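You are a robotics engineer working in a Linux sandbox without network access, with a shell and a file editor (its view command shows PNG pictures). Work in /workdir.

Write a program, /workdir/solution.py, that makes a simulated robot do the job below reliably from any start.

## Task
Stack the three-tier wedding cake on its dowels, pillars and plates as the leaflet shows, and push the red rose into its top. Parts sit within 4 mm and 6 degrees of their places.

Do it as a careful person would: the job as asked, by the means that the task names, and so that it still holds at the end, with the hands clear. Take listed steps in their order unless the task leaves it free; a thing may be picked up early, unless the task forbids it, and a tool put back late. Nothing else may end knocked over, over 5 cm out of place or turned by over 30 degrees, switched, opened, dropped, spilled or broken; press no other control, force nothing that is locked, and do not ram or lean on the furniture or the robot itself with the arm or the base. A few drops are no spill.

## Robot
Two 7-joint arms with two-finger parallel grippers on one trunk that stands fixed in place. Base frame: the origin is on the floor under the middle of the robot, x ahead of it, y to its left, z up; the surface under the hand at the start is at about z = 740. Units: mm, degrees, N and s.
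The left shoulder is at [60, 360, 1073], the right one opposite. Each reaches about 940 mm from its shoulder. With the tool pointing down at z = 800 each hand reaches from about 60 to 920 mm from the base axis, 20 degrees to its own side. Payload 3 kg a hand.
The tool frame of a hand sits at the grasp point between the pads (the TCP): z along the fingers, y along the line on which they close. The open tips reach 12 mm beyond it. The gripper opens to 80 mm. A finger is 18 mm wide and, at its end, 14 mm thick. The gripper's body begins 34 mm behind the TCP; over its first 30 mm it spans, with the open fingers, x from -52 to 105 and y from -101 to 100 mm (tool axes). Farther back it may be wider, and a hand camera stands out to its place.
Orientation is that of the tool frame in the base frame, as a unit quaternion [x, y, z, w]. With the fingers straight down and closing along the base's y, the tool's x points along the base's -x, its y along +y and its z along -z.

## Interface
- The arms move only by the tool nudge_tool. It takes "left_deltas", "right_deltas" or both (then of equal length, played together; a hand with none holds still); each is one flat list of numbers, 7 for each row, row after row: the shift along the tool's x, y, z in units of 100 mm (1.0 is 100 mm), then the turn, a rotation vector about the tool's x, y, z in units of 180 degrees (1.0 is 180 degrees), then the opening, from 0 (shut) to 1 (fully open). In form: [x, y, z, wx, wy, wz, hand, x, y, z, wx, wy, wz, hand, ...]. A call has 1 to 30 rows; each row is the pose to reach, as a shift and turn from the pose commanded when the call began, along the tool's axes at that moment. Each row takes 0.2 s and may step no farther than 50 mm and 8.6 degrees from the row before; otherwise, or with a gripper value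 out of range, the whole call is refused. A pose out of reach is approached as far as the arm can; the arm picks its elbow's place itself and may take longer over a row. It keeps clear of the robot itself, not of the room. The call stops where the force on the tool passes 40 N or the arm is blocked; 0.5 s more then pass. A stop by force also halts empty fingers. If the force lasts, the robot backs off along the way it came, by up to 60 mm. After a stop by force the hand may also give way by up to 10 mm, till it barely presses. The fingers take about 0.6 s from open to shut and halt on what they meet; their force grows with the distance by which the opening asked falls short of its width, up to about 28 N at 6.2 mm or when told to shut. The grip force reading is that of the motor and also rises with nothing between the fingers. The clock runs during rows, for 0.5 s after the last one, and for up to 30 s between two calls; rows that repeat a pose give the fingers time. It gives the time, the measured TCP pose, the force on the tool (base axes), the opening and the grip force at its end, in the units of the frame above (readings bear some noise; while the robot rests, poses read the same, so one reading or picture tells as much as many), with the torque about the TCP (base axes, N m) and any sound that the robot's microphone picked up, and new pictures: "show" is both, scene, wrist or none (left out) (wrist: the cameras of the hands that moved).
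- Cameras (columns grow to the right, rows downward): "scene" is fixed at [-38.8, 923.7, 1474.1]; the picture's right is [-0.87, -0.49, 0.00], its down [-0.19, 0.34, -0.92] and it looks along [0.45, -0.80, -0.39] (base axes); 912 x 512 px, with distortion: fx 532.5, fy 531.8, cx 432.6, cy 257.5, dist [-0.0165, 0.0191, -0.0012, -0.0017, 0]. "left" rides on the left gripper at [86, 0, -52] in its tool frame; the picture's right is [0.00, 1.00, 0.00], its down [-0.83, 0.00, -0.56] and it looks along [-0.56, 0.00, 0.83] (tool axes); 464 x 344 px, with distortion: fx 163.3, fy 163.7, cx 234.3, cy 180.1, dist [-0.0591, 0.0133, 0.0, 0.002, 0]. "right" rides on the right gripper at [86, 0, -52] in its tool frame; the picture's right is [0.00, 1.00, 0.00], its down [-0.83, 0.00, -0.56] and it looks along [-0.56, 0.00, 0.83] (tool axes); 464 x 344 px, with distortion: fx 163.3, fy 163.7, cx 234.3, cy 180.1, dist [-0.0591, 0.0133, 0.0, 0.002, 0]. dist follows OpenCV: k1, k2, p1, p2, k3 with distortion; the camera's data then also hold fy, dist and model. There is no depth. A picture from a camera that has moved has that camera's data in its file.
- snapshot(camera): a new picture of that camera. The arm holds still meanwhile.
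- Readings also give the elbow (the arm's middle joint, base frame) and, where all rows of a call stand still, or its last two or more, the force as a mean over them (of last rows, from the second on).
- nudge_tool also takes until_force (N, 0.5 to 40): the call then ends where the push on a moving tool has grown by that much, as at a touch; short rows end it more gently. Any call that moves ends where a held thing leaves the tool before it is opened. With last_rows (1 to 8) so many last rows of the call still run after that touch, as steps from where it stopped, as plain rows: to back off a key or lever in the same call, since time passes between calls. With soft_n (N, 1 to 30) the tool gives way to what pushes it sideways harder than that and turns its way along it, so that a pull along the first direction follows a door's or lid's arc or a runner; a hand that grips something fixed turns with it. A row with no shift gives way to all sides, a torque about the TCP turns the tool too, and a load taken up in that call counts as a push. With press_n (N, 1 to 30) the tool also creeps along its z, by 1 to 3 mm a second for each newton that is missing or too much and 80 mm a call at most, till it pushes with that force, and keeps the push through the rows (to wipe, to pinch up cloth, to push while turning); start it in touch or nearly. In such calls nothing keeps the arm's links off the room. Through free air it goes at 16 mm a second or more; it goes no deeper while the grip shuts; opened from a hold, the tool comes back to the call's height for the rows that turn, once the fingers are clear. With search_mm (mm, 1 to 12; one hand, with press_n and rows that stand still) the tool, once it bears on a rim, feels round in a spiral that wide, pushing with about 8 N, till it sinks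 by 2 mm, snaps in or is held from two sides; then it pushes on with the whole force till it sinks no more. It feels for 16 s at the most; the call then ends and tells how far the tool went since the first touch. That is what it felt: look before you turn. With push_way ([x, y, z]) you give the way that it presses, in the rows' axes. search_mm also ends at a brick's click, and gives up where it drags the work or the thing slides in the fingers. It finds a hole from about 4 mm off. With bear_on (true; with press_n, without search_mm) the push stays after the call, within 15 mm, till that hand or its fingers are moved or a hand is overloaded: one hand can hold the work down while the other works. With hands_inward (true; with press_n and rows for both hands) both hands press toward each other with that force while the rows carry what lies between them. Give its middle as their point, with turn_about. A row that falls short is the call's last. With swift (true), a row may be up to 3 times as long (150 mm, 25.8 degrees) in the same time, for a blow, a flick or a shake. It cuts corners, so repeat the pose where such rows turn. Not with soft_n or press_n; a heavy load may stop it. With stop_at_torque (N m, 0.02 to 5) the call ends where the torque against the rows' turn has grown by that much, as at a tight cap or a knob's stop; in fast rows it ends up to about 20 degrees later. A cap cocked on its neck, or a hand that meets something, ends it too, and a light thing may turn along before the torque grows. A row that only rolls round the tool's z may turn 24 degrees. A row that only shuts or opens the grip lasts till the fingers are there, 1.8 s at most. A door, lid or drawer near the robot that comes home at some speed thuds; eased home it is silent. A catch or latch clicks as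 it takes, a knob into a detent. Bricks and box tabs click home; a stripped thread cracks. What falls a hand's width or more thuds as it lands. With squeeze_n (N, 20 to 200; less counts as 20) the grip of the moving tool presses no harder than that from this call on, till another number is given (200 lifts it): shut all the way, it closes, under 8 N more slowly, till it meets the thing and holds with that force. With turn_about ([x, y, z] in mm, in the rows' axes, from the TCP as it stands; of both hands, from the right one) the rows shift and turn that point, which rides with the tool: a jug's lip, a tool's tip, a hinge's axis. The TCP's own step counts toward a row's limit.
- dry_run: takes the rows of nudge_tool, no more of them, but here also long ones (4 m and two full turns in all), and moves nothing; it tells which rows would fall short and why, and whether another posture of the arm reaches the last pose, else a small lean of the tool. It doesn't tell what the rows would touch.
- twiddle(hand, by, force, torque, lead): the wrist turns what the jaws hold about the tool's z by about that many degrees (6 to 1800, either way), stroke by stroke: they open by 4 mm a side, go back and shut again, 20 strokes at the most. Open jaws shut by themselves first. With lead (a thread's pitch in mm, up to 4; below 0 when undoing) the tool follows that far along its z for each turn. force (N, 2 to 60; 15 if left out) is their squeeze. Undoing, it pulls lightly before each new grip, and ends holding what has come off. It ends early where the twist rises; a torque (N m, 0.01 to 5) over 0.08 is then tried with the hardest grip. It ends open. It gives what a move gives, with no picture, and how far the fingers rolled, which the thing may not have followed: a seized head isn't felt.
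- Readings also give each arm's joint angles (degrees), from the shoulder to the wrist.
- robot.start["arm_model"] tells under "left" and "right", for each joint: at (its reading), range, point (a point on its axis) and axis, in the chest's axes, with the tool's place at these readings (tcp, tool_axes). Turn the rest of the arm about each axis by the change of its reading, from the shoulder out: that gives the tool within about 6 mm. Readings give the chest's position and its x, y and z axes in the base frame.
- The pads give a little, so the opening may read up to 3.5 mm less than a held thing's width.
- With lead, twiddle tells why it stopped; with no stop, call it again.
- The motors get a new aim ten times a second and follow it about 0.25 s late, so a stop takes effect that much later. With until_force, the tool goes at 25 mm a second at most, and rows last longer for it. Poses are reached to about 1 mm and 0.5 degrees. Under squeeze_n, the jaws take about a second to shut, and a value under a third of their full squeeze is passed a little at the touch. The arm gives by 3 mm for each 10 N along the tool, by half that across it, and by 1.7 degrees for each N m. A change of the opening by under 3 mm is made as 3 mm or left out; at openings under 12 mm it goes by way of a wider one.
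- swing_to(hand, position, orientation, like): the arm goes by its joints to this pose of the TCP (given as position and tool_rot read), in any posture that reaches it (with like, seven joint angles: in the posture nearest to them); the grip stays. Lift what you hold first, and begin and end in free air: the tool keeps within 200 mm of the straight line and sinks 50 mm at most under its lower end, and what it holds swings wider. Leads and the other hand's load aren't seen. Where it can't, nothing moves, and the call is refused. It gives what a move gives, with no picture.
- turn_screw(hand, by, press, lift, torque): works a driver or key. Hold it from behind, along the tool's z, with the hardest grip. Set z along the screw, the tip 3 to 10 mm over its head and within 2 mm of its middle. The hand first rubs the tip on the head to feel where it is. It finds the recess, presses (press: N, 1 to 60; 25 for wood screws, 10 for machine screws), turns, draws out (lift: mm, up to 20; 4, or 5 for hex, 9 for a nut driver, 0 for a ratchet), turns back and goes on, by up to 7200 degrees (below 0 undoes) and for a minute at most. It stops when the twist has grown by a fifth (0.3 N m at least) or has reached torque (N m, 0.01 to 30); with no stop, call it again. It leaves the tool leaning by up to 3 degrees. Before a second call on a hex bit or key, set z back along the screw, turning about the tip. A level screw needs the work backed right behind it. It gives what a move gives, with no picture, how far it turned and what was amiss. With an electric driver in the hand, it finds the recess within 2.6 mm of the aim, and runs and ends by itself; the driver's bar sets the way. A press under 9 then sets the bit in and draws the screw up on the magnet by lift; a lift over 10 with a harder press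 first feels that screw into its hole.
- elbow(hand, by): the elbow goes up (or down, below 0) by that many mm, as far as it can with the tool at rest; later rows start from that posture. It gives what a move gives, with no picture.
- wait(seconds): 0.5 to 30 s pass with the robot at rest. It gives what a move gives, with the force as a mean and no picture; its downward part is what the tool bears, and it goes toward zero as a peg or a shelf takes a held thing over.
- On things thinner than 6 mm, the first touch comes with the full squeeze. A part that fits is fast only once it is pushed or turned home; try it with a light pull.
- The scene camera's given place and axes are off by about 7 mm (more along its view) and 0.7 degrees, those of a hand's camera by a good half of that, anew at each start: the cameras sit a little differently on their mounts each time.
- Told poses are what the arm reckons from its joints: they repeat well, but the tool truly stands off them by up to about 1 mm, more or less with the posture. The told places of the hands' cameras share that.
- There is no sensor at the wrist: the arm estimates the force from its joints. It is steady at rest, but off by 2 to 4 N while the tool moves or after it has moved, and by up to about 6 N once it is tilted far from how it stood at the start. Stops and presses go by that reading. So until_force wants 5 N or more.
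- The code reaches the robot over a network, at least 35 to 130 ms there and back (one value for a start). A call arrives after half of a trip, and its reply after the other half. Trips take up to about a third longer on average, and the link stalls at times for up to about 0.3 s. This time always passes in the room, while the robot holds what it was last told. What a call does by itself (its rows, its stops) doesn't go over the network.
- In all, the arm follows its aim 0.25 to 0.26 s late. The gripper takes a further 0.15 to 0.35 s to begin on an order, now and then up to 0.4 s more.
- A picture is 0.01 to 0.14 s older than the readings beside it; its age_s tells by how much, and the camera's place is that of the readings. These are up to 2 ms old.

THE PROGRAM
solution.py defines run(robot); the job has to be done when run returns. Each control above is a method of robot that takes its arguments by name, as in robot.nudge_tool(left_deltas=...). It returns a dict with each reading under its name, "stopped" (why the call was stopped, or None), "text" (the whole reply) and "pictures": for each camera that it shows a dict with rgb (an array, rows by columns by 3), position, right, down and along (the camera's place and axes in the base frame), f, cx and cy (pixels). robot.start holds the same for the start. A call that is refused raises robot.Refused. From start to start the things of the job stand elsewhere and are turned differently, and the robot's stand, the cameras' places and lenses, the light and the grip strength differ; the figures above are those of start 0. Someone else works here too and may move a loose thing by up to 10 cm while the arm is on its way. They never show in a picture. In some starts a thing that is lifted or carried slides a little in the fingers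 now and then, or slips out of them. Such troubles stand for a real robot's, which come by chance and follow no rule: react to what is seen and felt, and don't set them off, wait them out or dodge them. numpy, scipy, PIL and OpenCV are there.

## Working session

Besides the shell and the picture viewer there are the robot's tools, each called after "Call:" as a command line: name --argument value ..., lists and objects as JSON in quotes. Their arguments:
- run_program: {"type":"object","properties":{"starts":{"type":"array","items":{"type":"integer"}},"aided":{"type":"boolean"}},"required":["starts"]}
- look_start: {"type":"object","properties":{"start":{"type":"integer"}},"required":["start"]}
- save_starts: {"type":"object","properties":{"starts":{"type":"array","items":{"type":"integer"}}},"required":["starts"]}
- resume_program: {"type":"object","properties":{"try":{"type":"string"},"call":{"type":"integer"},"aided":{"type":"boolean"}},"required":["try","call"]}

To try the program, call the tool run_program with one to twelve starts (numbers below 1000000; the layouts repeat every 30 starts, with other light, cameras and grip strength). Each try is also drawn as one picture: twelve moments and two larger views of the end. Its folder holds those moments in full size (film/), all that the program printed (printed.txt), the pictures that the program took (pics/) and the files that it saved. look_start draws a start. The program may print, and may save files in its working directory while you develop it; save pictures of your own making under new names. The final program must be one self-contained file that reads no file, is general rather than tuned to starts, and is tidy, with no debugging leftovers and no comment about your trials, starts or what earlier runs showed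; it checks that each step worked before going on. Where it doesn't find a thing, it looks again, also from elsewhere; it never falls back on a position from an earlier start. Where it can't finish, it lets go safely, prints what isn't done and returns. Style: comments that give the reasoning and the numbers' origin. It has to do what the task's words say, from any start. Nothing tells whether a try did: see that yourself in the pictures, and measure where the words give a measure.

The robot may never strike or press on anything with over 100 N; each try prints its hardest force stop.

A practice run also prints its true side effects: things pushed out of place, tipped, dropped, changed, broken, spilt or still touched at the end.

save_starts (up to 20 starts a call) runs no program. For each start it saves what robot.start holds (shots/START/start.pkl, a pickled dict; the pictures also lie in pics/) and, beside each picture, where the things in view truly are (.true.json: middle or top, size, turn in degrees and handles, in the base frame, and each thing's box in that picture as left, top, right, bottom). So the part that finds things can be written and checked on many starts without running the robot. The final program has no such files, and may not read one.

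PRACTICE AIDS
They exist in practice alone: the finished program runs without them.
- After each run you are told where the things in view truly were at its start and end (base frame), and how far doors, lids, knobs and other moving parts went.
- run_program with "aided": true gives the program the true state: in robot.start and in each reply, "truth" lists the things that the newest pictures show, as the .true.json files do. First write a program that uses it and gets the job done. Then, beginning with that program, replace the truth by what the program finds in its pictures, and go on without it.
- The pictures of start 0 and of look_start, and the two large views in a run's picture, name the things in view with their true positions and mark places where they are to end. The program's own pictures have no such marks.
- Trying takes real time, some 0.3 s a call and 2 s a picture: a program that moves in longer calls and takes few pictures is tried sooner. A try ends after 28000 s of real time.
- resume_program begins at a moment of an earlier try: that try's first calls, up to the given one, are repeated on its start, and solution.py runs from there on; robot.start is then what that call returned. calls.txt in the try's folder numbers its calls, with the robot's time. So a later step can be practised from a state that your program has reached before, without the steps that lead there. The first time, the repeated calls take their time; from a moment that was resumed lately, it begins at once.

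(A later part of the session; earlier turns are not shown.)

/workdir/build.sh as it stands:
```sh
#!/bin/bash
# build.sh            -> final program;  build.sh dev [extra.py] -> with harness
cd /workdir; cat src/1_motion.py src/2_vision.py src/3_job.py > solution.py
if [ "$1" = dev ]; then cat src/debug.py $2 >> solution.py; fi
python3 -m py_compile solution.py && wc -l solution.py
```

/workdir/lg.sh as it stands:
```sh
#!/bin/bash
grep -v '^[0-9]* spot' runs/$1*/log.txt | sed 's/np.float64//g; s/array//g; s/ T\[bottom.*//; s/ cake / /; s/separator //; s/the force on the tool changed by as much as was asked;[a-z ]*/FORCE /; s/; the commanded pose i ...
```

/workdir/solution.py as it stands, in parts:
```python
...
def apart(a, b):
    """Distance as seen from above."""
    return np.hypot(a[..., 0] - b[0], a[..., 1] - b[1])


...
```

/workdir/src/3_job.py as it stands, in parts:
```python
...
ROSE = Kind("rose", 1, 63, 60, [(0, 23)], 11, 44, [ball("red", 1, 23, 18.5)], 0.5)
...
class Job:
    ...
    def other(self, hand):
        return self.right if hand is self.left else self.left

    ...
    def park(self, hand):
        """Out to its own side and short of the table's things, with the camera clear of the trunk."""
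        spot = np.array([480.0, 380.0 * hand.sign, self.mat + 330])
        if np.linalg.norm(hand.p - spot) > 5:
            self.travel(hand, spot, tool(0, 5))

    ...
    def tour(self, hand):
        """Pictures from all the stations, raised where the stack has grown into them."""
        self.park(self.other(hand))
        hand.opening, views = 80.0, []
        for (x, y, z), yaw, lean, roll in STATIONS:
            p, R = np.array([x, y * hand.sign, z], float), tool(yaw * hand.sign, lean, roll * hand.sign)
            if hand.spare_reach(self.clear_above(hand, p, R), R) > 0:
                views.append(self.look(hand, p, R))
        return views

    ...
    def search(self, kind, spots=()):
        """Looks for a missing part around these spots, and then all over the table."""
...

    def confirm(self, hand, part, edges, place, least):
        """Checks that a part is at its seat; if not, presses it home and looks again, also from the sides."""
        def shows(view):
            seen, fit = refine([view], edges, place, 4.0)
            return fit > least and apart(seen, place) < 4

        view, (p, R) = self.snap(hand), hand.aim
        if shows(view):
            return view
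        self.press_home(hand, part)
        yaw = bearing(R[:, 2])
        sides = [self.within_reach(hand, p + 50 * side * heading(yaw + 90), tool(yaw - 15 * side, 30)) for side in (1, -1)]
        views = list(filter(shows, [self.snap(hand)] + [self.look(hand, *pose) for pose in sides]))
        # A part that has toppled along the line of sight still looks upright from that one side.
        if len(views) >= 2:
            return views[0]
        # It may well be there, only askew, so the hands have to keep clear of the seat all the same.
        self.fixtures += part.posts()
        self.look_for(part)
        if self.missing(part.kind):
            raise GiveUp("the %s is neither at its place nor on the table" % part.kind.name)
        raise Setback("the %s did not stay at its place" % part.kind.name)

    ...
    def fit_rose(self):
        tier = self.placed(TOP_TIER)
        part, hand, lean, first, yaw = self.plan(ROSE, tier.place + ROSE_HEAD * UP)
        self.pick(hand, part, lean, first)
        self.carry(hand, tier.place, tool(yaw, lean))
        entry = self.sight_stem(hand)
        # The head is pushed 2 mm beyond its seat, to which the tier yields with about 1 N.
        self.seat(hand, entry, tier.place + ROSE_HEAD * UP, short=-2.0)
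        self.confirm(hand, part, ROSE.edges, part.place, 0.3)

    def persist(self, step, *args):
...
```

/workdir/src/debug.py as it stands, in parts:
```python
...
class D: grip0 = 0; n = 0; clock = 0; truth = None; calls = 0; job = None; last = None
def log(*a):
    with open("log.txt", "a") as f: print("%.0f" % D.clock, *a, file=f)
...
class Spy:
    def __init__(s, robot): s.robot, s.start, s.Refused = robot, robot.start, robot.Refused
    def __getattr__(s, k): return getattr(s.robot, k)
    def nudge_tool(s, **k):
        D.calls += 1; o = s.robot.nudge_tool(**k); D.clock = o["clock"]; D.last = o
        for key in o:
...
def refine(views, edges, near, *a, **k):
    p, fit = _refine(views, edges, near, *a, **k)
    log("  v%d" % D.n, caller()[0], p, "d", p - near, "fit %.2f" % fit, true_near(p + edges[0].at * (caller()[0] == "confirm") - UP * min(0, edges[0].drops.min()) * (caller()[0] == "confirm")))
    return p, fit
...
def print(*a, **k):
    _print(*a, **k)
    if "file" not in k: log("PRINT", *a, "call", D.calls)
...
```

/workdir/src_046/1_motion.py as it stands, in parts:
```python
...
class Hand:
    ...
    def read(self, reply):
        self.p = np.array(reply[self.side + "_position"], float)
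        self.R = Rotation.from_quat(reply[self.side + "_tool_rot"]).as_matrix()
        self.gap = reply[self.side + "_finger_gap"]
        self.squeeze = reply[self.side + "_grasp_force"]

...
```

```bash
cd /workdir; ./lg.sh 049_start55 | grep -v " look\| refine" | cut -c1-130 | tail -28; grep right runs/049_start55/joints.txt | tr -s ' ' | cut -c1-100
```

```text
967 plan rose [ 630.  -315.   813.3] right lean 35 yaws 8 30 call 668
974   v24 inspect [ 630.4 -313.4  813.3] d [0.4 1.6 0. ] fit 0.96 
976   v25 pick [ 628.9 -313.5  813.3] d [-1.5 -0.1  0. ] fit 0.76 
982   picked gap 43.9 F 28.6 q [  34   30  -22  121  131    7 -119]
988   carried [ 795.9   50.2 1152.1] gap 43.9 F 28.9 q [ 40  39 -16  64  15  43  -8]
991   v27 sight_stem [ 795.8   51.4 1084.5] d [-0.9  0.6 -0.5] fit 0.48 
991   v27 sight_stem [ 796.    49.2 1163.1] d [ 0.1 -1.   0. ] fit 0.86 
991   rose entry [ 795.7   52.4 1085. ]
1007   felt at [ 799.2   54.1 1124.1] lag 2.1 goal 1120.0
1009   v29 sight_stem [ 796.5   51.4 1084.8] d [ 0.6  0.  -0.2] fit 0.48 
1009   v29 sight_stem [ 798.9   53.  1150.3] d [-0.4 -1.4  0. ] fit 0.68 
1009   rose entry [ 796.8   52.8 1085. ]
1020   felt at [ 793.6   50.7 1123.7] lag 2.7 goal 1120.0
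1023   v31 sight_stem [ 796.3   51.6 1084.7] d [-0.2  0.1 -0.3] fit 0.48 
1023   v31 sight_stem [ 793.4   49.7 1150.2] d [-0.9 -1.5  0. ] fit 0.74 
1023   rose entry [ 797.1   53.1 1085. ]
1032   felt at [ 795.4   56.8 1124. ] lag 3.0 goal 1120.0
1035   v33 sight_stem [ 797.    51.9 1084.1] d [ 0.7  0.4 -0.8] fit 0.47 
1035   v33 sight_stem [ 794.5   55.4 1149.7] d [-1.1 -1.5  0. ] fit 0.74 
1035   rose entry [ 798.1   53.4 1085. ]
1048   stop ['lower'] row 4 (right hand): FORCE [0.2, 0.5, 0.9] [2.1, 0.2, -2.2]
1049   stop ['lower'] row 3 (right hand): FORCE [0.2, 0.5, 0.9] [0.4, 0.8, -1.5]
1049   lower stopped at [ 798.5   53.1 1112. ] goal 1105.0
1061   pressed home rose
1061   v34 shows [ 795.5   50.1 1118. ] d [-0.4 -1.4  0. ] fit 0.98 
1061 PRINT Done: exp call 741
1068 end cpu 4 calls 743 pics 34
622 look around right [ 637. -405. 948.] [ 18 12 -24 127 20 34 -50]
624 look around right [ 630. -315. 948.] [ 31 10 -26 130 9 29 -6]
626 look around right [ 623. -226. 948.] [ 43 12 -29 128 -2 32 37]
627 park tour right [ 480. -380. 1081.] [ 35 -31 -35 144 -21 59 14]
638 look tour right [ 595. -200. 975.] [ 49 6 -32 131 3 35 5]
640 look tour right [ 696. -246. 950.] [ 36 32 -31 95 17 66 -10]
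642 look tour right [ 741. 0. 1060.] [ 43 41 -24 65 16 69 -7]
644 look tour right [ 778. -198. 954.] [ 42 36 -34 99 45 31 48]
646 look around right [ 637. -406. 948.] [ 22 12 -28 127 22 34 -51]
648 look around right [ 630. -315. 948.] [ 39 11 -34 130 12 29 -9]
650 look around right [ 623. -226. 948.] [ 52 13 -38 128 2 32 35]
651 park tour right [ 480. -380. 1080.] [ 42 -34 -41 144 -25 60 18]
662 look tour right [ 595. -200. 974.] [ 62 7 -45 131 6 35 2]
664 look tour right [ 696. -246. 950.] [ 41 34 -38 94 21 67 -13]
666 look tour right [ 740. -0. 1059.] [ 48 43 -32 65 23 70 -10]
668 look tour right [ 777. -199. 954.] [ 48 38 -40 98 52 34 44]
670 look inspect right [ 654. -388. 914.] [ 27 18 -29 127 45 26 -66]
672 look inspect right [ 629. -315. 879.] [ 28 22 -15 124 116 1 -108]
743 park stand_back right [ 480. -380. 1081.] [ 27 -29 -28 144 -16 58 10]
```

```bash
cd /workdir; python3 - <<'EOF'
p='src/3_job.py'; s=open(p).read()
s=s.replace('''        self.park(self.other(hand))
        hand.opening, views = 80.0, []
''','''        self.park(self.other(hand))
        self.park(hand)
        # Each round leaves the elbow a little lower, which in the end would run the shoulder into its stop.
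        hand.read(self.robot.elbow(hand=hand.side, by=200))
        hand.opening, hand.aim, views = 80.0, (hand.p, hand.R), []
''')
open(p,'w').write(s)
EOF
./build.sh dev
```

```text
1387 solution.py
```

Call:
run_program --starts '[56,57,58,59,60,61,62,63]' --aided true

```text
start 56: the program ran to its end; ended at 884 s after 604 calls; force stops 0; side effects: none; picture: runs/050_start56/film.png
truly, at the start (base frame, mm): bottom cake tier middle [795.0, 50.0, 796.0], turned -90.0 degrees; long cake dowel middle [630.0, -115.0, 814.0], turned -90.0 degrees; long cake pillar middle [697.0, -115.0, 780.0], turned -90.0 degrees; long cake dowel middle [630.0, -163.0, 814.0], turned -90.0 degrees; long cake pillar middle [697.0, -177.0, 780.0], turned -90.0 degrees; long cake dowel middle [630.0, -211.0, 814.0], turned -90.0 degrees; long cake pillar middle [697.0, -239.0, 780.0], turned -90.0 degrees; long cake dowel middle [630.0, -259.0, 814.0], turned -90.0 degrees; long cake pillar middle [697.0, -301.0, 780.0], turned -90.0 degrees; large separator plate middle [830.0, -255.0, 765.0], turned -90.0 degrees; middle cake tier middle [700.0, 320.0, 808.0], turned -90.0 degrees; short cake dowel middle [780.0, -115.0, 797.0], turned -90.0 degrees; short cake pillar middle [630.0, 110.0, 772.0], turned -90.0 degrees; short cake dowel middle [830.0, -115.0, 797.0], turned -90.0 degrees; short cake pillar middle [630.0, 50.0, 772.0], turned -90.0 degrees; short cake dowel middle [880.0, -115.0, 797.0], turned -90.0 degrees
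truly, at the end (base frame, mm): bottom cake tier middle [795.0, 50.0, 796.0], turned -90.0 degrees; long cake pillar middle [832.0, 13.0, 872.0], turned -90.0 degrees; long cake pillar middle [832.0, 87.0, 872.0], turned -75.0 degrees; long cake pillar middle [758.0, 13.0, 872.0], turned -67.0 degrees; long cake pillar middle [758.0, 87.0, 872.0], turned -90.0 degrees; large separator plate middle [795.0, 50.0, 906.0], turned -90.0 degrees; middle cake tier middle [794.0, 51.0, 943.0], turned -91.0 degrees; short cake pillar middle [828.0, 49.0, 1001.0], turned -90.0 degrees; short cake pillar middle [777.0, 21.0, 1001.0], turned -82.0 degrees; short cake pillar middle [778.0, 80.0, 1001.0], turned -81.0 degrees; small separator plate middle [795.0, 50.0, 1028.0], turned -90.0 degrees; top cake tier middle [794.0, 49.0, 1056.0], turned -90.0 degrees; large red sugar rose middle [794.0, 49.0, 1087.0], turned -69.0 degrees
Done: survey of the table
Done: long dowels
Done: long pillars
Done: large plate
Done: middle tier
Done: short dowels
Done: short pillars
Done: small plate
Done: top tier
Done: rose

start 57: the program ran to its end; ended at 873 s after 607 calls; force stops 0; side effects: none; picture: runs/050_start57/film.png
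truly, at the start (base frame, mm): bottom cake tier middle [795.0, 50.0, 796.0], turned -90.0 degrees; long cake dowel middle [630.0, -115.0, 814.0], turned -90.0 degrees; long cake pillar middle [697.0, -115.0, 780.0], turned -90.0 degrees; long cake dowel middle [630.0, -163.0, 814.0], turned -90.0 degrees; long cake pillar middle [697.0, -177.0, 780.0], turned -90.0 degrees; long cake dowel middle [630.0, -211.0, 814.0], turned -90.0 degrees; long cake pillar middle [697.0, -239.0, 780.0], turned -90.0 degrees; long cake dowel middle [630.0, -259.0, 814.0], turned -90.0 degrees; long cake pillar middle [697.0, -301.0, 780.0], turned -90.0 degrees; large separator plate middle [830.0, -255.0, 765.0], turned -90.0 degrees; middle cake tier middle [700.0, 320.0, 808.0], turned -90.0 degrees; short cake dowel middle [780.0, -115.0, 797.0], turned -90.0 degrees; short cake pillar middle [630.0, 110.0, 772.0], turned -90.0 degrees; short cake dowel middle [830.0, -115.0, 797.0], turned -90.0 degrees; short cake pillar middle [630.0, 50.0, 772.0], turned -90.0 degrees; short cake dowel middle [880.0, -115.0, 797.0], turned -90.0 degrees
truly, at the end (base frame, mm): bottom cake tier middle [795.0, 50.0, 796.0], turned -90.0 degrees; long cake pillar middle [831.0, 13.0, 872.0], turned -91.0 degrees; long cake pillar middle [832.0, 87.0, 872.0], turned -75.0 degrees; long cake pillar middle [758.0, 14.0, 872.0], turned -68.0 degrees; long cake pillar middle [758.0, 88.0, 872.0], turned -84.0 degrees; large separator plate middle [795.0, 50.0, 906.0], turned -91.0 degrees; middle cake tier middle [795.0, 51.0, 943.0], turned -91.0 degrees; short cake pillar middle [829.0, 49.0, 1001.0], turned -90.0 degrees; short cake pillar middle [777.0, 21.0, 1001.0], turned -82.0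 degrees; short cake pillar middle [779.0, 80.0, 1001.0], turned -82.0 degrees; small separator plate middle [795.0, 51.0, 1028.0], turned -92.0 degrees; top cake tier middle [795.0, 50.0, 1056.0], turned -90.0 degrees; large red sugar rose middle [795.0, 50.0, 1087.0], turned -68.0 degrees
Done: survey of the table
Done: long dowels
Done: long pillars
Done: large plate
Done: middle tier
Done: short dowels
Done: short pillars
Done: small plate
Done: top tier
Done: rose

start 58: the program ran to its end; ended at 839 s after 594 calls; force stops 0; side effects: none; picture: runs/050_start58/film.png
truly, at the start (base frame, mm): bottom cake tier middle [795.0, 50.0, 796.0], turned -90.0 degrees; long cake dowel middle [630.0, -115.0, 814.0], turned -90.0 degrees; long cake pillar middle [697.0, -115.0, 780.0], turned -90.0 degrees; long cake dowel middle [630.0, -163.0, 814.0], turned -90.0 degrees; long cake pillar middle [697.0, -177.0, 780.0], turned -90.0 degrees; long cake dowel middle [630.0, -211.0, 814.0], turned -90.0 degrees; long cake pillar middle [697.0, -239.0, 780.0], turned -90.0 degrees; long cake dowel middle [630.0, -259.0, 814.0], turned -90.0 degrees; long cake pillar middle [697.0, -301.0, 780.0], turned -90.0 degrees; large separator plate middle [830.0, -255.0, 765.0], turned -90.0 degrees; middle cake tier middle [700.0, 320.0, 808.0], turned -90.0 degrees; short cake dowel middle [780.0, -115.0, 797.0], turned -90.0 degrees; short cake pillar middle [630.0, 110.0, 772.0], turned -90.0 degrees; short cake dowel middle [830.0, -115.0, 797.0], turned -90.0 degrees; short cake pillar middle [630.0, 50.0, 772.0], turned -90.0 degrees; short cake dowel middle [880.0, -115.0, 797.0], turned -90.0 degrees
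truly, at the end (base frame, mm): bottom cake tier middle [795.0, 50.0, 796.0], turned -90.0 degrees; long cake pillar middle [832.0, 13.0, 872.0], turned -90.0 degrees; long cake pillar middle [832.0, 86.0, 872.0], turned -76.0 degrees; long cake pillar middle [758.0, 13.0, 872.0], turned -68.0 degrees; long cake pillar middle [758.0, 86.0, 872.0], turned -75.0 degrees; large separator plate middle [796.0, 50.0, 906.0], turned -90.0 degrees; middle cake tier middle [795.0, 50.0, 943.0], turned -90.0 degrees; short cake pillar middle [829.0, 49.0, 1001.0], turned -90.0 degrees; short cake pillar middle [778.0, 20.0, 1001.0], turned -83.0 degrees; short cake pillar middle [778.0, 78.0, 1001.0], turned -81.0 degrees; small separator plate middle [795.0, 49.0, 1028.0], turned -90.0 degrees; top cake tier middle [795.0, 49.0, 1056.0], turned -90.0 degrees; large red sugar rose middle [795.0, 49.0, 1087.0], turned -68.0 degrees
Done: survey of the table
Done: long dowels
Done: long pillars
Done: large plate
Done: middle tier
Done: short dowels
Done: short pillars
Done: small plate
Done: top tier
Done: rose

start 59: the program ran to its end; ended at 898 s after 601 calls; force stops 0; side effects: none; picture: runs/050_start59/film.png
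truly, at the start (base frame, mm): bottom cake tier middle [795.0, 50.0, 796.0], turned -90.0 degrees; long cake dowel middle [630.0, -115.0, 814.0], turned -90.0 degrees; long cake pillar middle [697.0, -115.0, 780.0], turned -90.0 degrees; long cake dowel middle [630.0, -163.0, 814.0], turned -90.0 degrees; long cake pillar middle [697.0, -177.0, 780.0], turned -90.0 degrees; long cake dowel middle [630.0, -211.0, 814.0], turned -90.0 degrees; long cake pillar middle [697.0, -239.0, 780.0], turned -90.0 degrees; long cake dowel middle [630.0, -259.0, 814.0], turned -90.0 degrees; long cake pillar middle [697.0, -301.0, 780.0], turned -90.0 degrees; large separator plate middle [830.0, -255.0, 765.0], turned -90.0 degrees; middle cake tier middle [700.0, 320.0, 808.0], turned -90.0 degrees; short cake dowel middle [780.0, -115.0, 797.0], turned -90.0 degrees; short cake pillar middle [630.0, 110.0, 772.0], turned -90.0 degrees; short cake dowel middle [830.0, -115.0, 797.0], turned -90.0 degrees; short cake pillar middle [630.0, 50.0, 772.0], turned -90.0 degrees; short cake dowel middle [880.0, -115.0, 797.0], turned -90.0 degrees
truly, at the end (base frame, mm): bottom cake tier middle [795.0, 50.0, 796.0], turned -90.0 degrees; long cake pillar middle [831.0, 13.0, 872.0], turned -91.0 degrees; long cake pillar middle [832.0, 86.0, 872.0], turned -76.0 degrees; long cake pillar middle [758.0, 13.0, 872.0], turned -67.0 degrees; long cake pillar middle [758.0, 86.0, 872.0], turned -82.0 degrees; large separator plate middle [795.0, 50.0, 906.0], turned -90.0 degrees; middle cake tier middle [795.0, 49.0, 943.0], turned -90.0 degrees; short cake pillar middle [828.0, 49.0, 1001.0], turned -90.0 degrees; short cake pillar middle [777.0, 20.0, 1001.0], turned -82.0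 degrees; short cake pillar middle [778.0, 80.0, 1001.0], turned -82.0 degrees; small separator plate middle [795.0, 50.0, 1028.0], turned -91.0 degrees; top cake tier middle [795.0, 50.0, 1056.0], turned -91.0 degrees; large red sugar rose middle [796.0, 50.0, 1087.0], turned -68.0 degrees
Done: survey of the table
Done: long dowels
Done: long pillars
Done: large plate
Done: middle tier
Done: short dowels
Done: short pillars
Done: small plate
Done: top tier
Done: rose

start 60: the program ran to its end; ended at 872 s after 609 calls; force stops 0; side effects: none; picture: runs/050_start60/film.png
truly, at the start (base frame, mm): bottom cake tier middle [795.0, 50.0, 796.0], turned -90.0 degrees; long cake dowel middle [630.0, -115.0, 814.0], turned -90.0 degrees; long cake pillar middle [697.0, -115.0, 780.0], turned -90.0 degrees; long cake dowel middle [630.0, -163.0, 814.0], turned -90.0 degrees; long cake pillar middle [697.0, -177.0, 780.0], turned -90.0 degrees; long cake dowel middle [630.0, -211.0, 814.0], turned -90.0 degrees; long cake pillar middle [697.0, -239.0, 780.0], turned -90.0 degrees; long cake dowel middle [630.0, -259.0, 814.0], turned -90.0 degrees; long cake pillar middle [697.0, -301.0, 780.0], turned -90.0 degrees; large separator plate middle [830.0, -255.0, 765.0], turned -90.0 degrees; middle cake tier middle [700.0, 320.0, 808.0], turned -90.0 degrees; short cake dowel middle [780.0, -115.0, 797.0], turned -90.0 degrees; short cake pillar middle [630.0, 110.0, 772.0], turned -90.0 degrees; short cake dowel middle [830.0, -115.0, 797.0], turned -90.0 degrees; short cake pillar middle [630.0, 50.0, 772.0], turned -90.0 degrees; short cake dowel middle [880.0, -115.0, 797.0], turned -90.0 degrees
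truly, at the end (base frame, mm): bottom cake tier middle [795.0, 50.0, 796.0], turned -90.0 degrees; long cake pillar middle [832.0, 13.0, 872.0], turned -91.0 degrees; long cake pillar middle [833.0, 87.0, 872.0], turned -76.0 degrees; long cake pillar middle [758.0, 14.0, 872.0], turned -68.0 degrees; long cake pillar middle [759.0, 87.0, 872.0], turned -75.0 degrees; large separator plate middle [796.0, 51.0, 906.0], turned -90.0 degrees; middle cake tier middle [795.0, 51.0, 943.0], turned -90.0 degrees; short cake pillar middle [829.0, 50.0, 1001.0], turned -90.0 degrees; short cake pillar middle [778.0, 20.0, 1001.0], turned -82.0 degrees; short cake pillar middle [778.0, 79.0, 1001.0], turned -82.0 degrees; small separator plate middle [796.0, 49.0, 1028.0], turned -90.0 degrees; top cake tier middle [796.0, 49.0, 1056.0], turned -90.0 degrees; large red sugar rose middle [796.0, 50.0, 1087.0], turned -70.0 degrees
Done: survey of the table
Done: long dowels
Done: long pillars
Done: large plate
Done: middle tier
Done: short dowels
Done: short pillars
Done: small plate
Done: top tier
Done: rose

start 61: the program ran to its end; ended at 910 s after 619 calls; force stops 0; side effects: none; picture: runs/050_start61/film.png
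truly, at the start (base frame, mm): bottom cake tier middle [795.0, 50.0, 796.0], turned -90.0 degrees; long cake dowel middle [630.0, -115.0, 814.0], turned -90.0 degrees; long cake pillar middle [697.0, -115.0, 780.0], turned -90.0 degrees; long cake dowel middle [630.0, -163.0, 814.0], turned -90.0 degrees; long cake pillar middle [697.0, -177.0, 780.0], turned -90.0 degrees; long cake dowel middle [630.0, -211.0, 814.0], turned -90.0 degrees; long cake pillar middle [697.0, -239.0, 780.0], turned -90.0 degrees; long cake dowel middle [630.0, -259.0, 814.0], turned -90.0 degrees; long cake pillar middle [697.0, -301.0, 780.0], turned -90.0 degrees; large separator plate middle [830.0, -255.0, 765.0], turned -90.0 degrees; middle cake tier middle [700.0, 320.0, 808.0], turned -90.0 degrees; short cake dowel middle [780.0, -115.0, 797.0], turned -90.0 degrees; short cake pillar middle [630.0, 110.0, 772.0], turned -90.0 degrees; short cake dowel middle [830.0, -115.0, 797.0], turned -90.0 degrees; short cake pillar middle [630.0, 50.0, 772.0], turned -90.0 degrees; short cake dowel middle [880.0, -115.0, 797.0], turned -90.0 degrees
truly, at the end (base frame, mm): bottom cake tier middle [795.0, 50.0, 796.0], turned -90.0 degrees; long cake pillar middle [832.0, 14.0, 872.0], turned -90.0 degrees; long cake pillar middle [832.0, 88.0, 872.0], turned -75.0 degrees; long cake pillar middle [758.0, 14.0, 872.0], turned -67.0 degrees; long cake pillar middle [758.0, 88.0, 872.0], turned -83.0 degrees; large separator plate middle [795.0, 51.0, 906.0], turned -90.0 degrees; middle cake tier middle [795.0, 51.0, 943.0], turned -90.0 degrees; short cake pillar middle [828.0, 51.0, 1001.0], turned -91.0 degrees; short cake pillar middle [778.0, 20.0, 1001.0], turned -82.0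 degrees; short cake pillar middle [777.0, 79.0, 1001.0], turned -83.0 degrees; small separator plate middle [795.0, 50.0, 1028.0], turned -89.0 degrees; top cake tier middle [795.0, 50.0, 1056.0], turned -94.0 degrees; large red sugar rose middle [794.0, 50.0, 1087.0], turned -67.0 degrees
Done: survey of the table
Done: long dowels
Done: long pillars
Done: large plate
Done: middle tier
Done: short dowels
Done: short pillars
Done: small plate
Done: top tier
Done: rose

start 62: the program ran to its end; ended at 835 s after 596 calls; force stops 0; side effects: none; picture: runs/050_start62/film.png
truly, at the start (base frame, mm): bottom cake tier middle [795.0, 50.0, 796.0], turned -90.0 degrees; long cake dowel middle [630.0, -115.0, 814.0], turned -90.0 degrees; long cake pillar middle [697.0, -115.0, 780.0], turned -90.0 degrees; long cake dowel middle [630.0, -163.0, 814.0], turned -90.0 degrees; long cake pillar middle [697.0, -177.0, 780.0], turned -90.0 degrees; long cake dowel middle [630.0, -211.0, 814.0], turned -90.0 degrees; long cake pillar middle [697.0, -239.0, 780.0], turned -90.0 degrees; long cake dowel middle [630.0, -259.0, 814.0], turned -90.0 degrees; long cake pillar middle [697.0, -301.0, 780.0], turned -90.0 degrees; large separator plate middle [830.0, -255.0, 765.0], turned -90.0 degrees; middle cake tier middle [700.0, 320.0, 808.0], turned -90.0 degrees; short cake dowel middle [780.0, -115.0, 797.0], turned -90.0 degrees; short cake pillar middle [630.0, 110.0, 772.0], turned -90.0 degrees; short cake dowel middle [830.0, -115.0, 797.0], turned -90.0 degrees; short cake pillar middle [630.0, 50.0, 772.0], turned -90.0 degrees; short cake dowel middle [880.0, -115.0, 797.0], turned -90.0 degrees
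truly, at the end (base frame, mm): bottom cake tier middle [795.0, 50.0, 796.0], turned -90.0 degrees; long cake pillar middle [831.0, 13.0, 872.0], turned -90.0 degrees; long cake pillar middle [831.0, 86.0, 872.0], turned -75.0 degrees; long cake pillar middle [758.0, 13.0, 872.0], turned -69.0 degrees; long cake pillar middle [758.0, 87.0, 872.0], turned -83.0 degrees; large separator plate middle [794.0, 49.0, 906.0], turned -90.0 degrees; middle cake tier middle [794.0, 49.0, 943.0], turned -90.0 degrees; short cake pillar middle [828.0, 49.0, 1001.0], turned -90.0 degrees; short cake pillar middle [776.0, 20.0, 1001.0], turned -82.0 degrees; short cake pillar middle [777.0, 78.0, 1001.0], turned -82.0 degrees; small separator plate middle [794.0, 49.0, 1028.0], turned -90.0 degrees; top cake tier middle [794.0, 49.0, 1056.0], turned -90.0 degrees; large red sugar rose middle [794.0, 50.0, 1087.0], turned -68.0 degrees
Done: survey of the table
Done: long dowels
Done: long pillars
Done: large plate
Done: middle tier
Done: short dowels
Done: short pillars
Done: small plate
Done: top tier
Done: rose

start 63: the program ran to its end; ended at 898 s after 600 calls; force stops 0; side effects: none; picture: runs/050_start63/film.png
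truly, at the start (base frame, mm): bottom cake tier middle [795.0, 50.0, 796.0], turned -90.0 degrees; long cake dowel middle [630.0, -115.0, 814.0], turned -90.0 degrees; long cake pillar middle [697.0, -115.0, 780.0], turned -90.0 degrees; long cake dowel middle [630.0, -163.0, 814.0], turned -90.0 degrees; long cake pillar middle [697.0, -177.0, 780.0], turned -90.0 degrees; long cake dowel middle [630.0, -211.0, 814.0], turned -90.0 degrees; long cake pillar middle [697.0, -239.0, 780.0], turned -90.0 degrees; long cake dowel middle [630.0, -259.0, 814.0], turned -90.0 degrees; long cake pillar middle [697.0, -301.0, 780.0], turned -90.0 degrees; large separator plate middle [830.0, -255.0, 765.0], turned -90.0 degrees; middle cake tier middle [700.0, 320.0, 808.0], turned -90.0 degrees; short cake dowel middle [780.0, -115.0, 797.0], turned -90.0 degrees; short cake pillar middle [630.0, 110.0, 772.0], turned -90.0 degrees; short cake dowel middle [830.0, -115.0, 797.0], turned -90.0 degrees; short cake pillar middle [630.0, 50.0, 772.0], turned -90.0 degrees; short cake dowel middle [880.0, -115.0, 797.0], turned -90.0 degrees
truly, at the end (base frame, mm): bottom cake tier middle [795.0, 50.0, 796.0], turned -90.0 degrees; long cake pillar middle [832.0, 13.0, 872.0], turned -91.0 degrees; long cake pillar middle [832.0, 87.0, 872.0], turned -76.0 degrees; long cake pillar middle [758.0, 14.0, 872.0], turned -68.0 degrees; long cake pillar middle [758.0, 87.0, 872.0], turned -91.0 degrees; large separator plate middle [795.0, 50.0, 906.0], turned -90.0 degrees; middle cake tier middle [795.0, 50.0, 943.0], turned -91.0 degrees; short cake pillar middle [829.0, 49.0, 1001.0], turned -91.0 degrees; short cake pillar middle [777.0, 20.0, 1001.0], turned -82.0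 degrees; short cake pillar middle [777.0, 79.0, 1001.0], turned -82.0 degrees; small separator plate middle [794.0, 49.0, 1028.0], turned -91.0 degrees; top cake tier middle [794.0, 49.0, 1056.0], turned -90.0 degrees; large red sugar rose middle [794.0, 49.0, 1087.0], turned -68.0 degrees
Done: survey of the table
Done: long dowels
Done: long pillars
Done: large plate
Done: middle tier
Done: short dowels
Done: short pillars
Done: small plate
Done: top tier
Done: rose
```

```bash
cd /workdir; cat > st.sh <<'EOF'
#!/bin/bash
for d in runs/$1_*; do echo "${d:5}:" $(grep -E "^[0-9]+ plan|felt at|lower stopped|pressed|SOUND|SHORT|Setback|straightened|Traceback" $d/log.txt | sed -E 's/^[0-9]+ +//; s/^plan ([a-z ]+) \[.*/@\1/; s/felt at.*lag ([-0-9.]+).*/felt(\1)/; s/lower stopped.*/BIND/; s/pressed home.*/press/; s/v[0-9]+ straightened by ([-0-9.]+).*/str(\1)/' | cut -c1-70 | awk '/^@/{last=$0; next} {if(last){printf "%s ", last; last=""}; printf "%s ", $0}') $(grep ' held .* off ' $d/log.txt | tr -d '[]' | awk '{n=NF; if ($(n-2)<-4.5 || $n>2) printf "SLID_%s_%s(%s,t%s) ", $3,$5,$(n-2),$n}'); done
EOF
chmod +x st.sh; ./st.sh 050; head -3 runs/050_start56/calls.txt; grep -m4 "" runs/050_start56/joints.txt
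```

```text
050_start56:
050_start57: @rose press
050_start58:
050_start59:
050_start60: @top tier felt(1.0)
050_start61: @top tier felt(1.6) felt(2.2)
050_start62:
050_start63:
1 2.2 s nudge_tool
2 4.2 s nudge_tool
3 5.1 s elbow
1 park tour right [ 480. -379. 1080.] [ -1 -25  -2 144  -1  56  -2]
2 park tour left [ 479.  380. 1080.] [  3 -26  -5 145  -2  56  -1]
4 look tour left [596. 200. 974.] [ 12   5   5 131  -3  34   9]
6 look tour left [697. 247. 950.] [ 8 28  3 95 -2 64  1]
```

```bash
cd /workdir; ./lg.sh 050_start57 | tail -14 | cut -c1-140; grep -h "top tier" runs/050_*/lags.txt; grep -h "rose" runs/050_*/lags.txt; ./lg.sh 050_start61 | grep -A12 "plan top" | cut -c1-140
```

```text
817   v95 pick [ 629.1 -314.   813.2] d [-1.2 -0.5  0. ] fit 0.72 
822   picked gap 43.8 F 44.4 q [  30   30  -19  120  133    5 -122]
828   carried [ 794.5   50.8 1152.4] gap 43.8 F 43.8 q [34 38 -7 65  6 42 -4]
831   v97 sight_stem [ 796.4   51.9 1083.4] d [ 2.   0.9 -1.2] fit 0.56 
831   v97 sight_stem [ 796.5   49.9 1163.4] d [ 2.  -0.9  0. ] fit 0.91 
831   rose entry [ 794.4   52.8 1084.6]
850   stop ['lower'] row 4 (right hand): FORCE [0.2, 0.0, -2.7] [0.7, 1.9, -2.3]
855   v98 shows [ 792.6   49.6 1117.6] d [-3.9 -2.4  0. ] fit 0.97 
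863   pressed home rose
867   v101 shows [ 793.3   49.9 1117.6] d [-3.1 -2.   0. ] fit 0.97 
867   v101 shows [ 792.6   50.6 1117.6] d [-3.8 -1.4  0. ] fit 0.93 
867   v101 shows [ 793.8   49.3 1117.6] d [-2.6 -2.6  0. ] fit 0.96 
867 PRINT Done: rose call 603
873 end cpu 25 calls 605 pics 101
top tier left [ 0.8  0.4  0.1  0.1 -0.1  0.7  0.4  0.3  1.4  0.7  0.9]
top tier left [ 0.2 -0.4 -0.2 -0.  -0.  -0.   0.1 -0.3  1.   0.9  0.8]
top tier left [ 0.3  0.2 -0.2 -0.   0.1 -0.   0.3  0.2  0.7  0.8  1. ]
top tier left [0.3 0.2 0.3 0.4 0.2 0.6 0.5 0.5 0.8 1.3 0.7 1. ]
top tier left [-0.2 -0.3 -0.6 -0.5 -0.6 -0.4 -0.2 -0.7  0.1 -0.1  1. ]
top tier left [-0.   0.4  0.8  0.3 -0.   0.9  1.6]
top tier left [ 0.2  0.1 -0.5 -0.1  0.1 -0.1  0.1  0.2  0.6  1.2  1.6]
top tier left [0.2 0.6 0.9 0.4 2.2]
top tier left [-0.7 -0.1  0.3  1.1  1.3  1.   0.8]
top tier left [ 0.1 -0.3 -0.  -0.2 -0.6 -0.3 -0.   0.5  0.8  0.1  0.3]
top tier left [-0.3 -0.3 -0.4 -0.3  0.  -0.7 -0.6 -0.3  0.9  0.8  0.7]
rose right [0.5 1.2 0.4 0.8 0.2 0.7 0.2 0.3 0.8 0.8 0.8 0.7]
rose right [ 0.3  0.8  0.6  0.6  0.4  0.2  0.2  0.2  0.3 -0.3  0.4  0.3]
rose right [-0.4 -0.7 -0.  -0.8 -0.6 -0.  -0.8 -0.2 -0.7 -0.2 -0.2 -0.3]
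rose right [ 0.1 -0.1 -0.1  0.4  0.5  0.  -0.1  0.3  0.2 -0.4 -0.4  0.2]
rose right [-0.1  0.3  0.3  0.4  0.2  0.4 -0.   0.1 -0.  -0.7  0.4  0.1]
rose right [-0.5  0.2 -0.3 -0.   0.1 -0.  -0.4 -0.1 -0.6 -0.1 -0.6  0.1]
rose right [ 0.3 -0.3  0.1  0.1  0.1 -0.4  0.2 -0.2  0.3  0.1  0.2 -0. ]
rose right [ 0.3  0.6 -0.1  0.4  0.4  0.   0.3  0.3 -0.1 -0.3  0.6  0.1]
786 plan top tier [864.  240.  805.8] left lean 25 yaws -15 -15 call 533
796   v89 inspect [864.4 240.2 805.8] d [0.4 0.2 0. ] fit 0.86 
798   v90 pick [863.1 240.3 805.8] d [-1.3  0.2  0. ] fit 0.60 
808   picked gap 61.2 F 2.4 q [ 5 58  5 76 -1 21 -8]
813   carried [ 793.2   50.  1100.3] gap 61.2 F 2.3 q [20 32  4 76 -8 47 13]
829   felt at [ 793.1   49.9 1071.6] lag 1.6 goal 1069.5
838   felt at [ 794.9   49.7 1076.7] lag 2.2 goal 1069.5
854   grip was 17.5
854   v92 shows [ 793.5   50.4 1085. ] d [-0.4  0.5  0. ] fit 1.00 
854 PRINT Done: top tier call 582
854 plan rose [ 633.  -315.   813.3] right lean 35 yaws 8 30 call 582
863   v94 inspect [ 631.1 -313.9  813.3] d [-1.9  1.1  0. ] fit 0.99 
865   v95 pick [ 631.1 -313.9  813.3] d [0. 0. 0.] fit 0.81 
```

```bash
cd /workdir; for d in runs/043_* runs/048_*; do echo "${d:5}: $(./lg.sh ${d:5} | sed -n '/plan top tier/,/Done: top tier/p' | grep -E "felt|grip was" | sed -E 's/^[0-9]+ +//; s/felt at//' | tr -s ' ' | tr '\n' ';')"; done; grep -h "top tier" runs/048_*/lags.txt; python3 - <<'EOF'
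import glob,re,collections,numpy as np
R=collections.defaultdict(list)
for f in glob.glob('/workdir/runs/04[68]*/log.txt')+glob.glob('/workdir/runs/050*/log.txt'):
    k=None
    for l in open(f):
        m=re.match(r'\d+ plan (.*?) \[',l)
        if m: k=m[1]
        m=re.search(r' (shows|inspect|pick|measure_tier|enter_fork|carry_on_fork) \[.*?\] d \[\s*([-\d.]+)\s+([-\d.]+).*fit ([-\d.]+)',l)
        if m: R[m[1],k].append((np.hypot(float(m[2]),float(m[3])),float(m[4])))
for k in sorted(R):
    a=np.array(R[k]); print(k,len(a),'d top3',np.sort(a[:,0])[-3:].round(1),'fit low3',np.sort(a[:,1])[:3])
EOF
```

```text
043_start27: grip was 15.5;
043_start33: 
043_start34:  [ 800.2 50.7 1077.8] lag 1.2 goal 1072.6;grip was 15.0;
043_start35: grip was 16.5;
043_start36:  [ 800.4 51.2 1081.5] lag 0.0 goal 1071.4; [ 794.7 47. 1086. ] lag 1.5 goal 1073.5;grip was 8.9;
043_start37: grip was 15.5;
048_start52: grip was 16.0;
048_start53:  [ 797.1 50.3 1074.4] lag 1.4 goal 1069.0; [ 798.5 50.3 1075.8] lag 1.8 goal 1069.0;grip was 18.0;
048_start54: grip was 16.0;
048_start55: grip was 14.0;
top tier left [ 0.4  0.1  0.2  0.3  0.1  0.3 -0.1  0.2  0.6  1.   1. ]
top tier left [ 0.  -0.1  0.5  0.  -0.6 -0.3  0.2  0.6  0.9  1.4]
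top tier left [0.1 0.5 0.6 0.4 1.8]
top tier left [ 0.1 -0.2 -0.7  0.7  0.9  1.1  0.9]
top tier left [-0.4  0.2 -0.4 -0.3 -0.5  0.   0.1  0.6  0.8  1.2  1. ]
top tier left [0.  0.5 0.1 0.5 0.3 0.1 0.1 0.9 1.  0.8]
('carry_on_fork', 'large plate') 24 d top3 [3.  3.2 3.3] fit low3 [0.76 0.77 0.77]
('enter_fork', 'large plate') 24 d top3 [1.6 1.7 2.1] fit low3 [0.62 0.63 0.63]
('inspect', 'large plate') 25 d top3 [3.6 3.6 3.9] fit low3 [0.39 0.41 0.44]
('inspect', 'long dowel') 97 d top3 [3.8 4.8 4.8] fit low3 [0.96 0.96 0.96]
('inspect', 'long pillar') 97 d top3 [2.5 2.7 3.7] fit low3 [0.47 0.47 0.47]
('inspect', 'rose') 27 d top3 [ 3.4 11.  12.1] fit low3 [0.05 0.05 0.08]
('inspect', 'short dowel') 72 d top3 [2.8 2.9 3.3] fit low3 [0.89 0.9  0.9 ]
('inspect', 'short pillar') 72 d top3 [2.7 2.7 3.2] fit low3 [0.79 0.81 0.83]
('inspect', 'small plate') 24 d top3 [3.3 3.4 3.4] fit low3 [0.72 0.73 0.75]
('inspect', 'top tier') 25 d top3 [1.8 2.3 2.3] fit low3 [0.82 0.83 0.83]
('measure_tier', 'large plate') 48 d top3 [2.3 2.3 2.9] fit low3 [1. 1. 1.]
('measure_tier', 'long dowel') 192 d top3 [1.9 1.9 1.9] fit low3 [0.49 0.49 0.49]
('measure_tier', 'long pillar') 192 d top3 [2.  2.  2.6] fit low3 [0.62 0.69 0.7 ]
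('measure_tier', 'short dowel') 144 d top3 [1.7 1.8 2.7] fit low3 [0.67 0.71 0.72]
('measure_tier', 'short pillar') 144 d top3 [1.6 1.7 2.5] fit low3 [0.57 0.61 0.63]
('pick', 'large plate') 25 d top3 [1.4 1.6 2.3] fit low3 [-0.03  0.5   0.52]
('pick', 'long dowel') 97 d top3 [1.  1.1 1.1] fit low3 [0.97 0.97 0.97]
('pick', 'long pillar') 97 d top3 [3.4 3.5 5.3] fit low3 [0.29 0.32 0.33]
('pick', 'rose') 24 d top3 [2.6 2.8 3. ] fit low3 [0.69 0.69 0.72]
('pick', 'short dowel') 72 d top3 [1.9 2.1 2.2] fit low3 [0.85 0.86 0.89]
('pick', 'short pillar') 72 d top3 [5.9 6.2 7.2] fit low3 [0.55 0.63 0.64]
('pick', 'small plate') 24 d top3 [1.1 1.2 1.3] fit low3 [0.57 0.68 0.71]
('pick', 'top tier') 25 d top3 [2.9 3.6 4.4] fit low3 [-0.02  0.46  0.5 ]
('shows', 'large plate') 24 d top3 [1.6 1.7 1.8] fit low3 [0.35 0.36 0.38]
('shows', 'long dowel') 96 d top3 [1.1 1.1 1.3] fit low3 [0.95 0.96 0.96]
('shows', 'long pillar') 96 d top3 [2.7 2.7 2.8] fit low3 [0.98 0.98 0.98]
('shows', 'rose') 26 d top3 [3.7 4.  4.6] fit low3 [0.9  0.91 0.92]
('shows', 'short dowel') 72 d top3 [1.6 1.7 1.7] fit low3 [0.83 0.92 0.94]
('shows', 'short pillar') 72 d top3 [2.6 2.7 2.9] fit low3 [0.99 0.99 0.99]
('shows', 'small plate') 24 d top3 [1.4 1.4 2. ] fit low3 [0.71 0.71 0.71]
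('shows', 'top tier') 24 d top3 [1.8 2.  2.3] fit low3 [1. 1. 1.]
```

```bash
cd /workdir; python3 - <<'EOF'
p='src/3_job.py'; s=open(p).read()
s=s.replace('''    def confirm(self, hand, part, edges, place, least):''','''    def confirm(self, hand, part, edges, place, least, within=4.0):''')
s=s.replace('''            seen, fit = refine([view], edges, place, 4.0)
            return fit > least and apart(seen, place) < 4
''','''            seen, fit = refine([view], edges, place, within)
            return fit > least and apart(seen, place) < within
''')
s=s.replace('''        self.confirm(hand, part, ROSE.edges, part.place, 0.3)
''','''        # The petals make no true ball, which puts their outline up to 3 mm off.
        self.confirm(hand, part, ROSE.edges, part.place, 0.3, within=6.5)
''')
open(p,'w').write(s)
p='src/debug.py'; s=open(p).read()
s=s.replace('''    def __getattr__(s, k): return getattr(s.robot, k)
''','''    def __getattr__(s, k):
        D.calls += k in ("wait", "elbow"); return getattr(s.robot, k)
''')
open(p,'w').write(s)
EOF
./build.sh; awk 'length>125' solution.py | wc -l; awk '{ if (length>m) m=length } END {print m}' solution.py; python3 - <<'EOF'
import ast,re,collections
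s=open('/workdir/solution.py').read(); t=ast.parse(s)
names=[n.name for n in ast.walk(t) if isinstance(n,(ast.FunctionDef,ast.ClassDef))]
for n in t.body:
    if isinstance(n,ast.Assign):
        names+=[x.id for tg in n.targets for x in ast.walk(tg) if isinstance(x,ast.Name)]
    if isinstance(n,(ast.Import,ast.ImportFrom)): names+=[a.asname or a.name for a in n.names]
print([n for n in set(names) if len(re.findall(r'\b'+n+r'\b',s))<2])
for f in ast.walk(t):
    if isinstance(f,ast.FunctionDef):
        st={x.id for x in ast.walk(f) if isinstance(x,ast.Name) and isinstance(x.ctx,ast.Store)}|{a.arg for a in f.args.args}
        ld={x.id for x in ast.walk(f) if isinstance(x,ast.Name) and isinstance(x.ctx,ast.Load)}
        u=st-ld-{'_','self'}
        if u: print(f.name,u)
EOF
awk 'length>120 {print NR": "$0}' solution.py
```

```text
1248 solution.py
6
130
[]
388:         steps = [view.sample(edge.layer, *axis + (radius - span) * way) - view.sample(edge.layer, *axis + (radius + span) * way)
494:                   [flanks("wood", 1, 6, (3, 38), weight=1.5), flanks("wood", 1, 6, (40, 92)), foot("wood", 1, 7, 96)], 0.55)
543:             return [flanks("wood", 1, kind.radius, (4 - holes.stick_out, -3), at, 0.6), foot("wood", 1, holes.bore, 0, at, 0.4)]
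559: FEEL = [(0, 0), (1.8, 0), (-1.8, 0), (0, 1.8), (0, -1.8), (3.6, 0), (-3.6, 0), (2.4, 2.4), (-2.4, -2.4), (2.4, -2.4), (-2.4, 2.4)]
739:             fits = np.array([np.mean([support(view, [edge._replace(at=turn(UP, by) @ edge.at) for edge in tier.edges()], places)
799:                         merit = np.minimum(here, there) + 0.3 * np.maximum(here, there) - turning * abs(YAWS[:, None] - YAWS)
897:         fits = [support(view, [flanks("wood", 1, kind.radius, (-5, 5), turn(R[:, 1], swing) @ UP * -drop) for drop in drops],
974:         sides = [self.within_reach(hand, p + 50 * side * heading(yaw + 90), tool(yaw - 15 * side, 30)) for side in (1, -1)]
1015:         fits = [support(view, [flanks("white", -1, 0.75 * holes.bore, (-8, -3), at) for at in ring(holes.count, holes.ring, yaw)],
1033:             yaw += error if abs(error) < 5 else wrap(yaw + error - hand.natural_yaw(seat), period) + hand.natural_yaw(seat) - yaw
1127:                 hand.attempt(*self.fork_pose(hand, seats[hand] + rise * UP, depth, FORK_TWIST, aside), step=step, hold=2)
```

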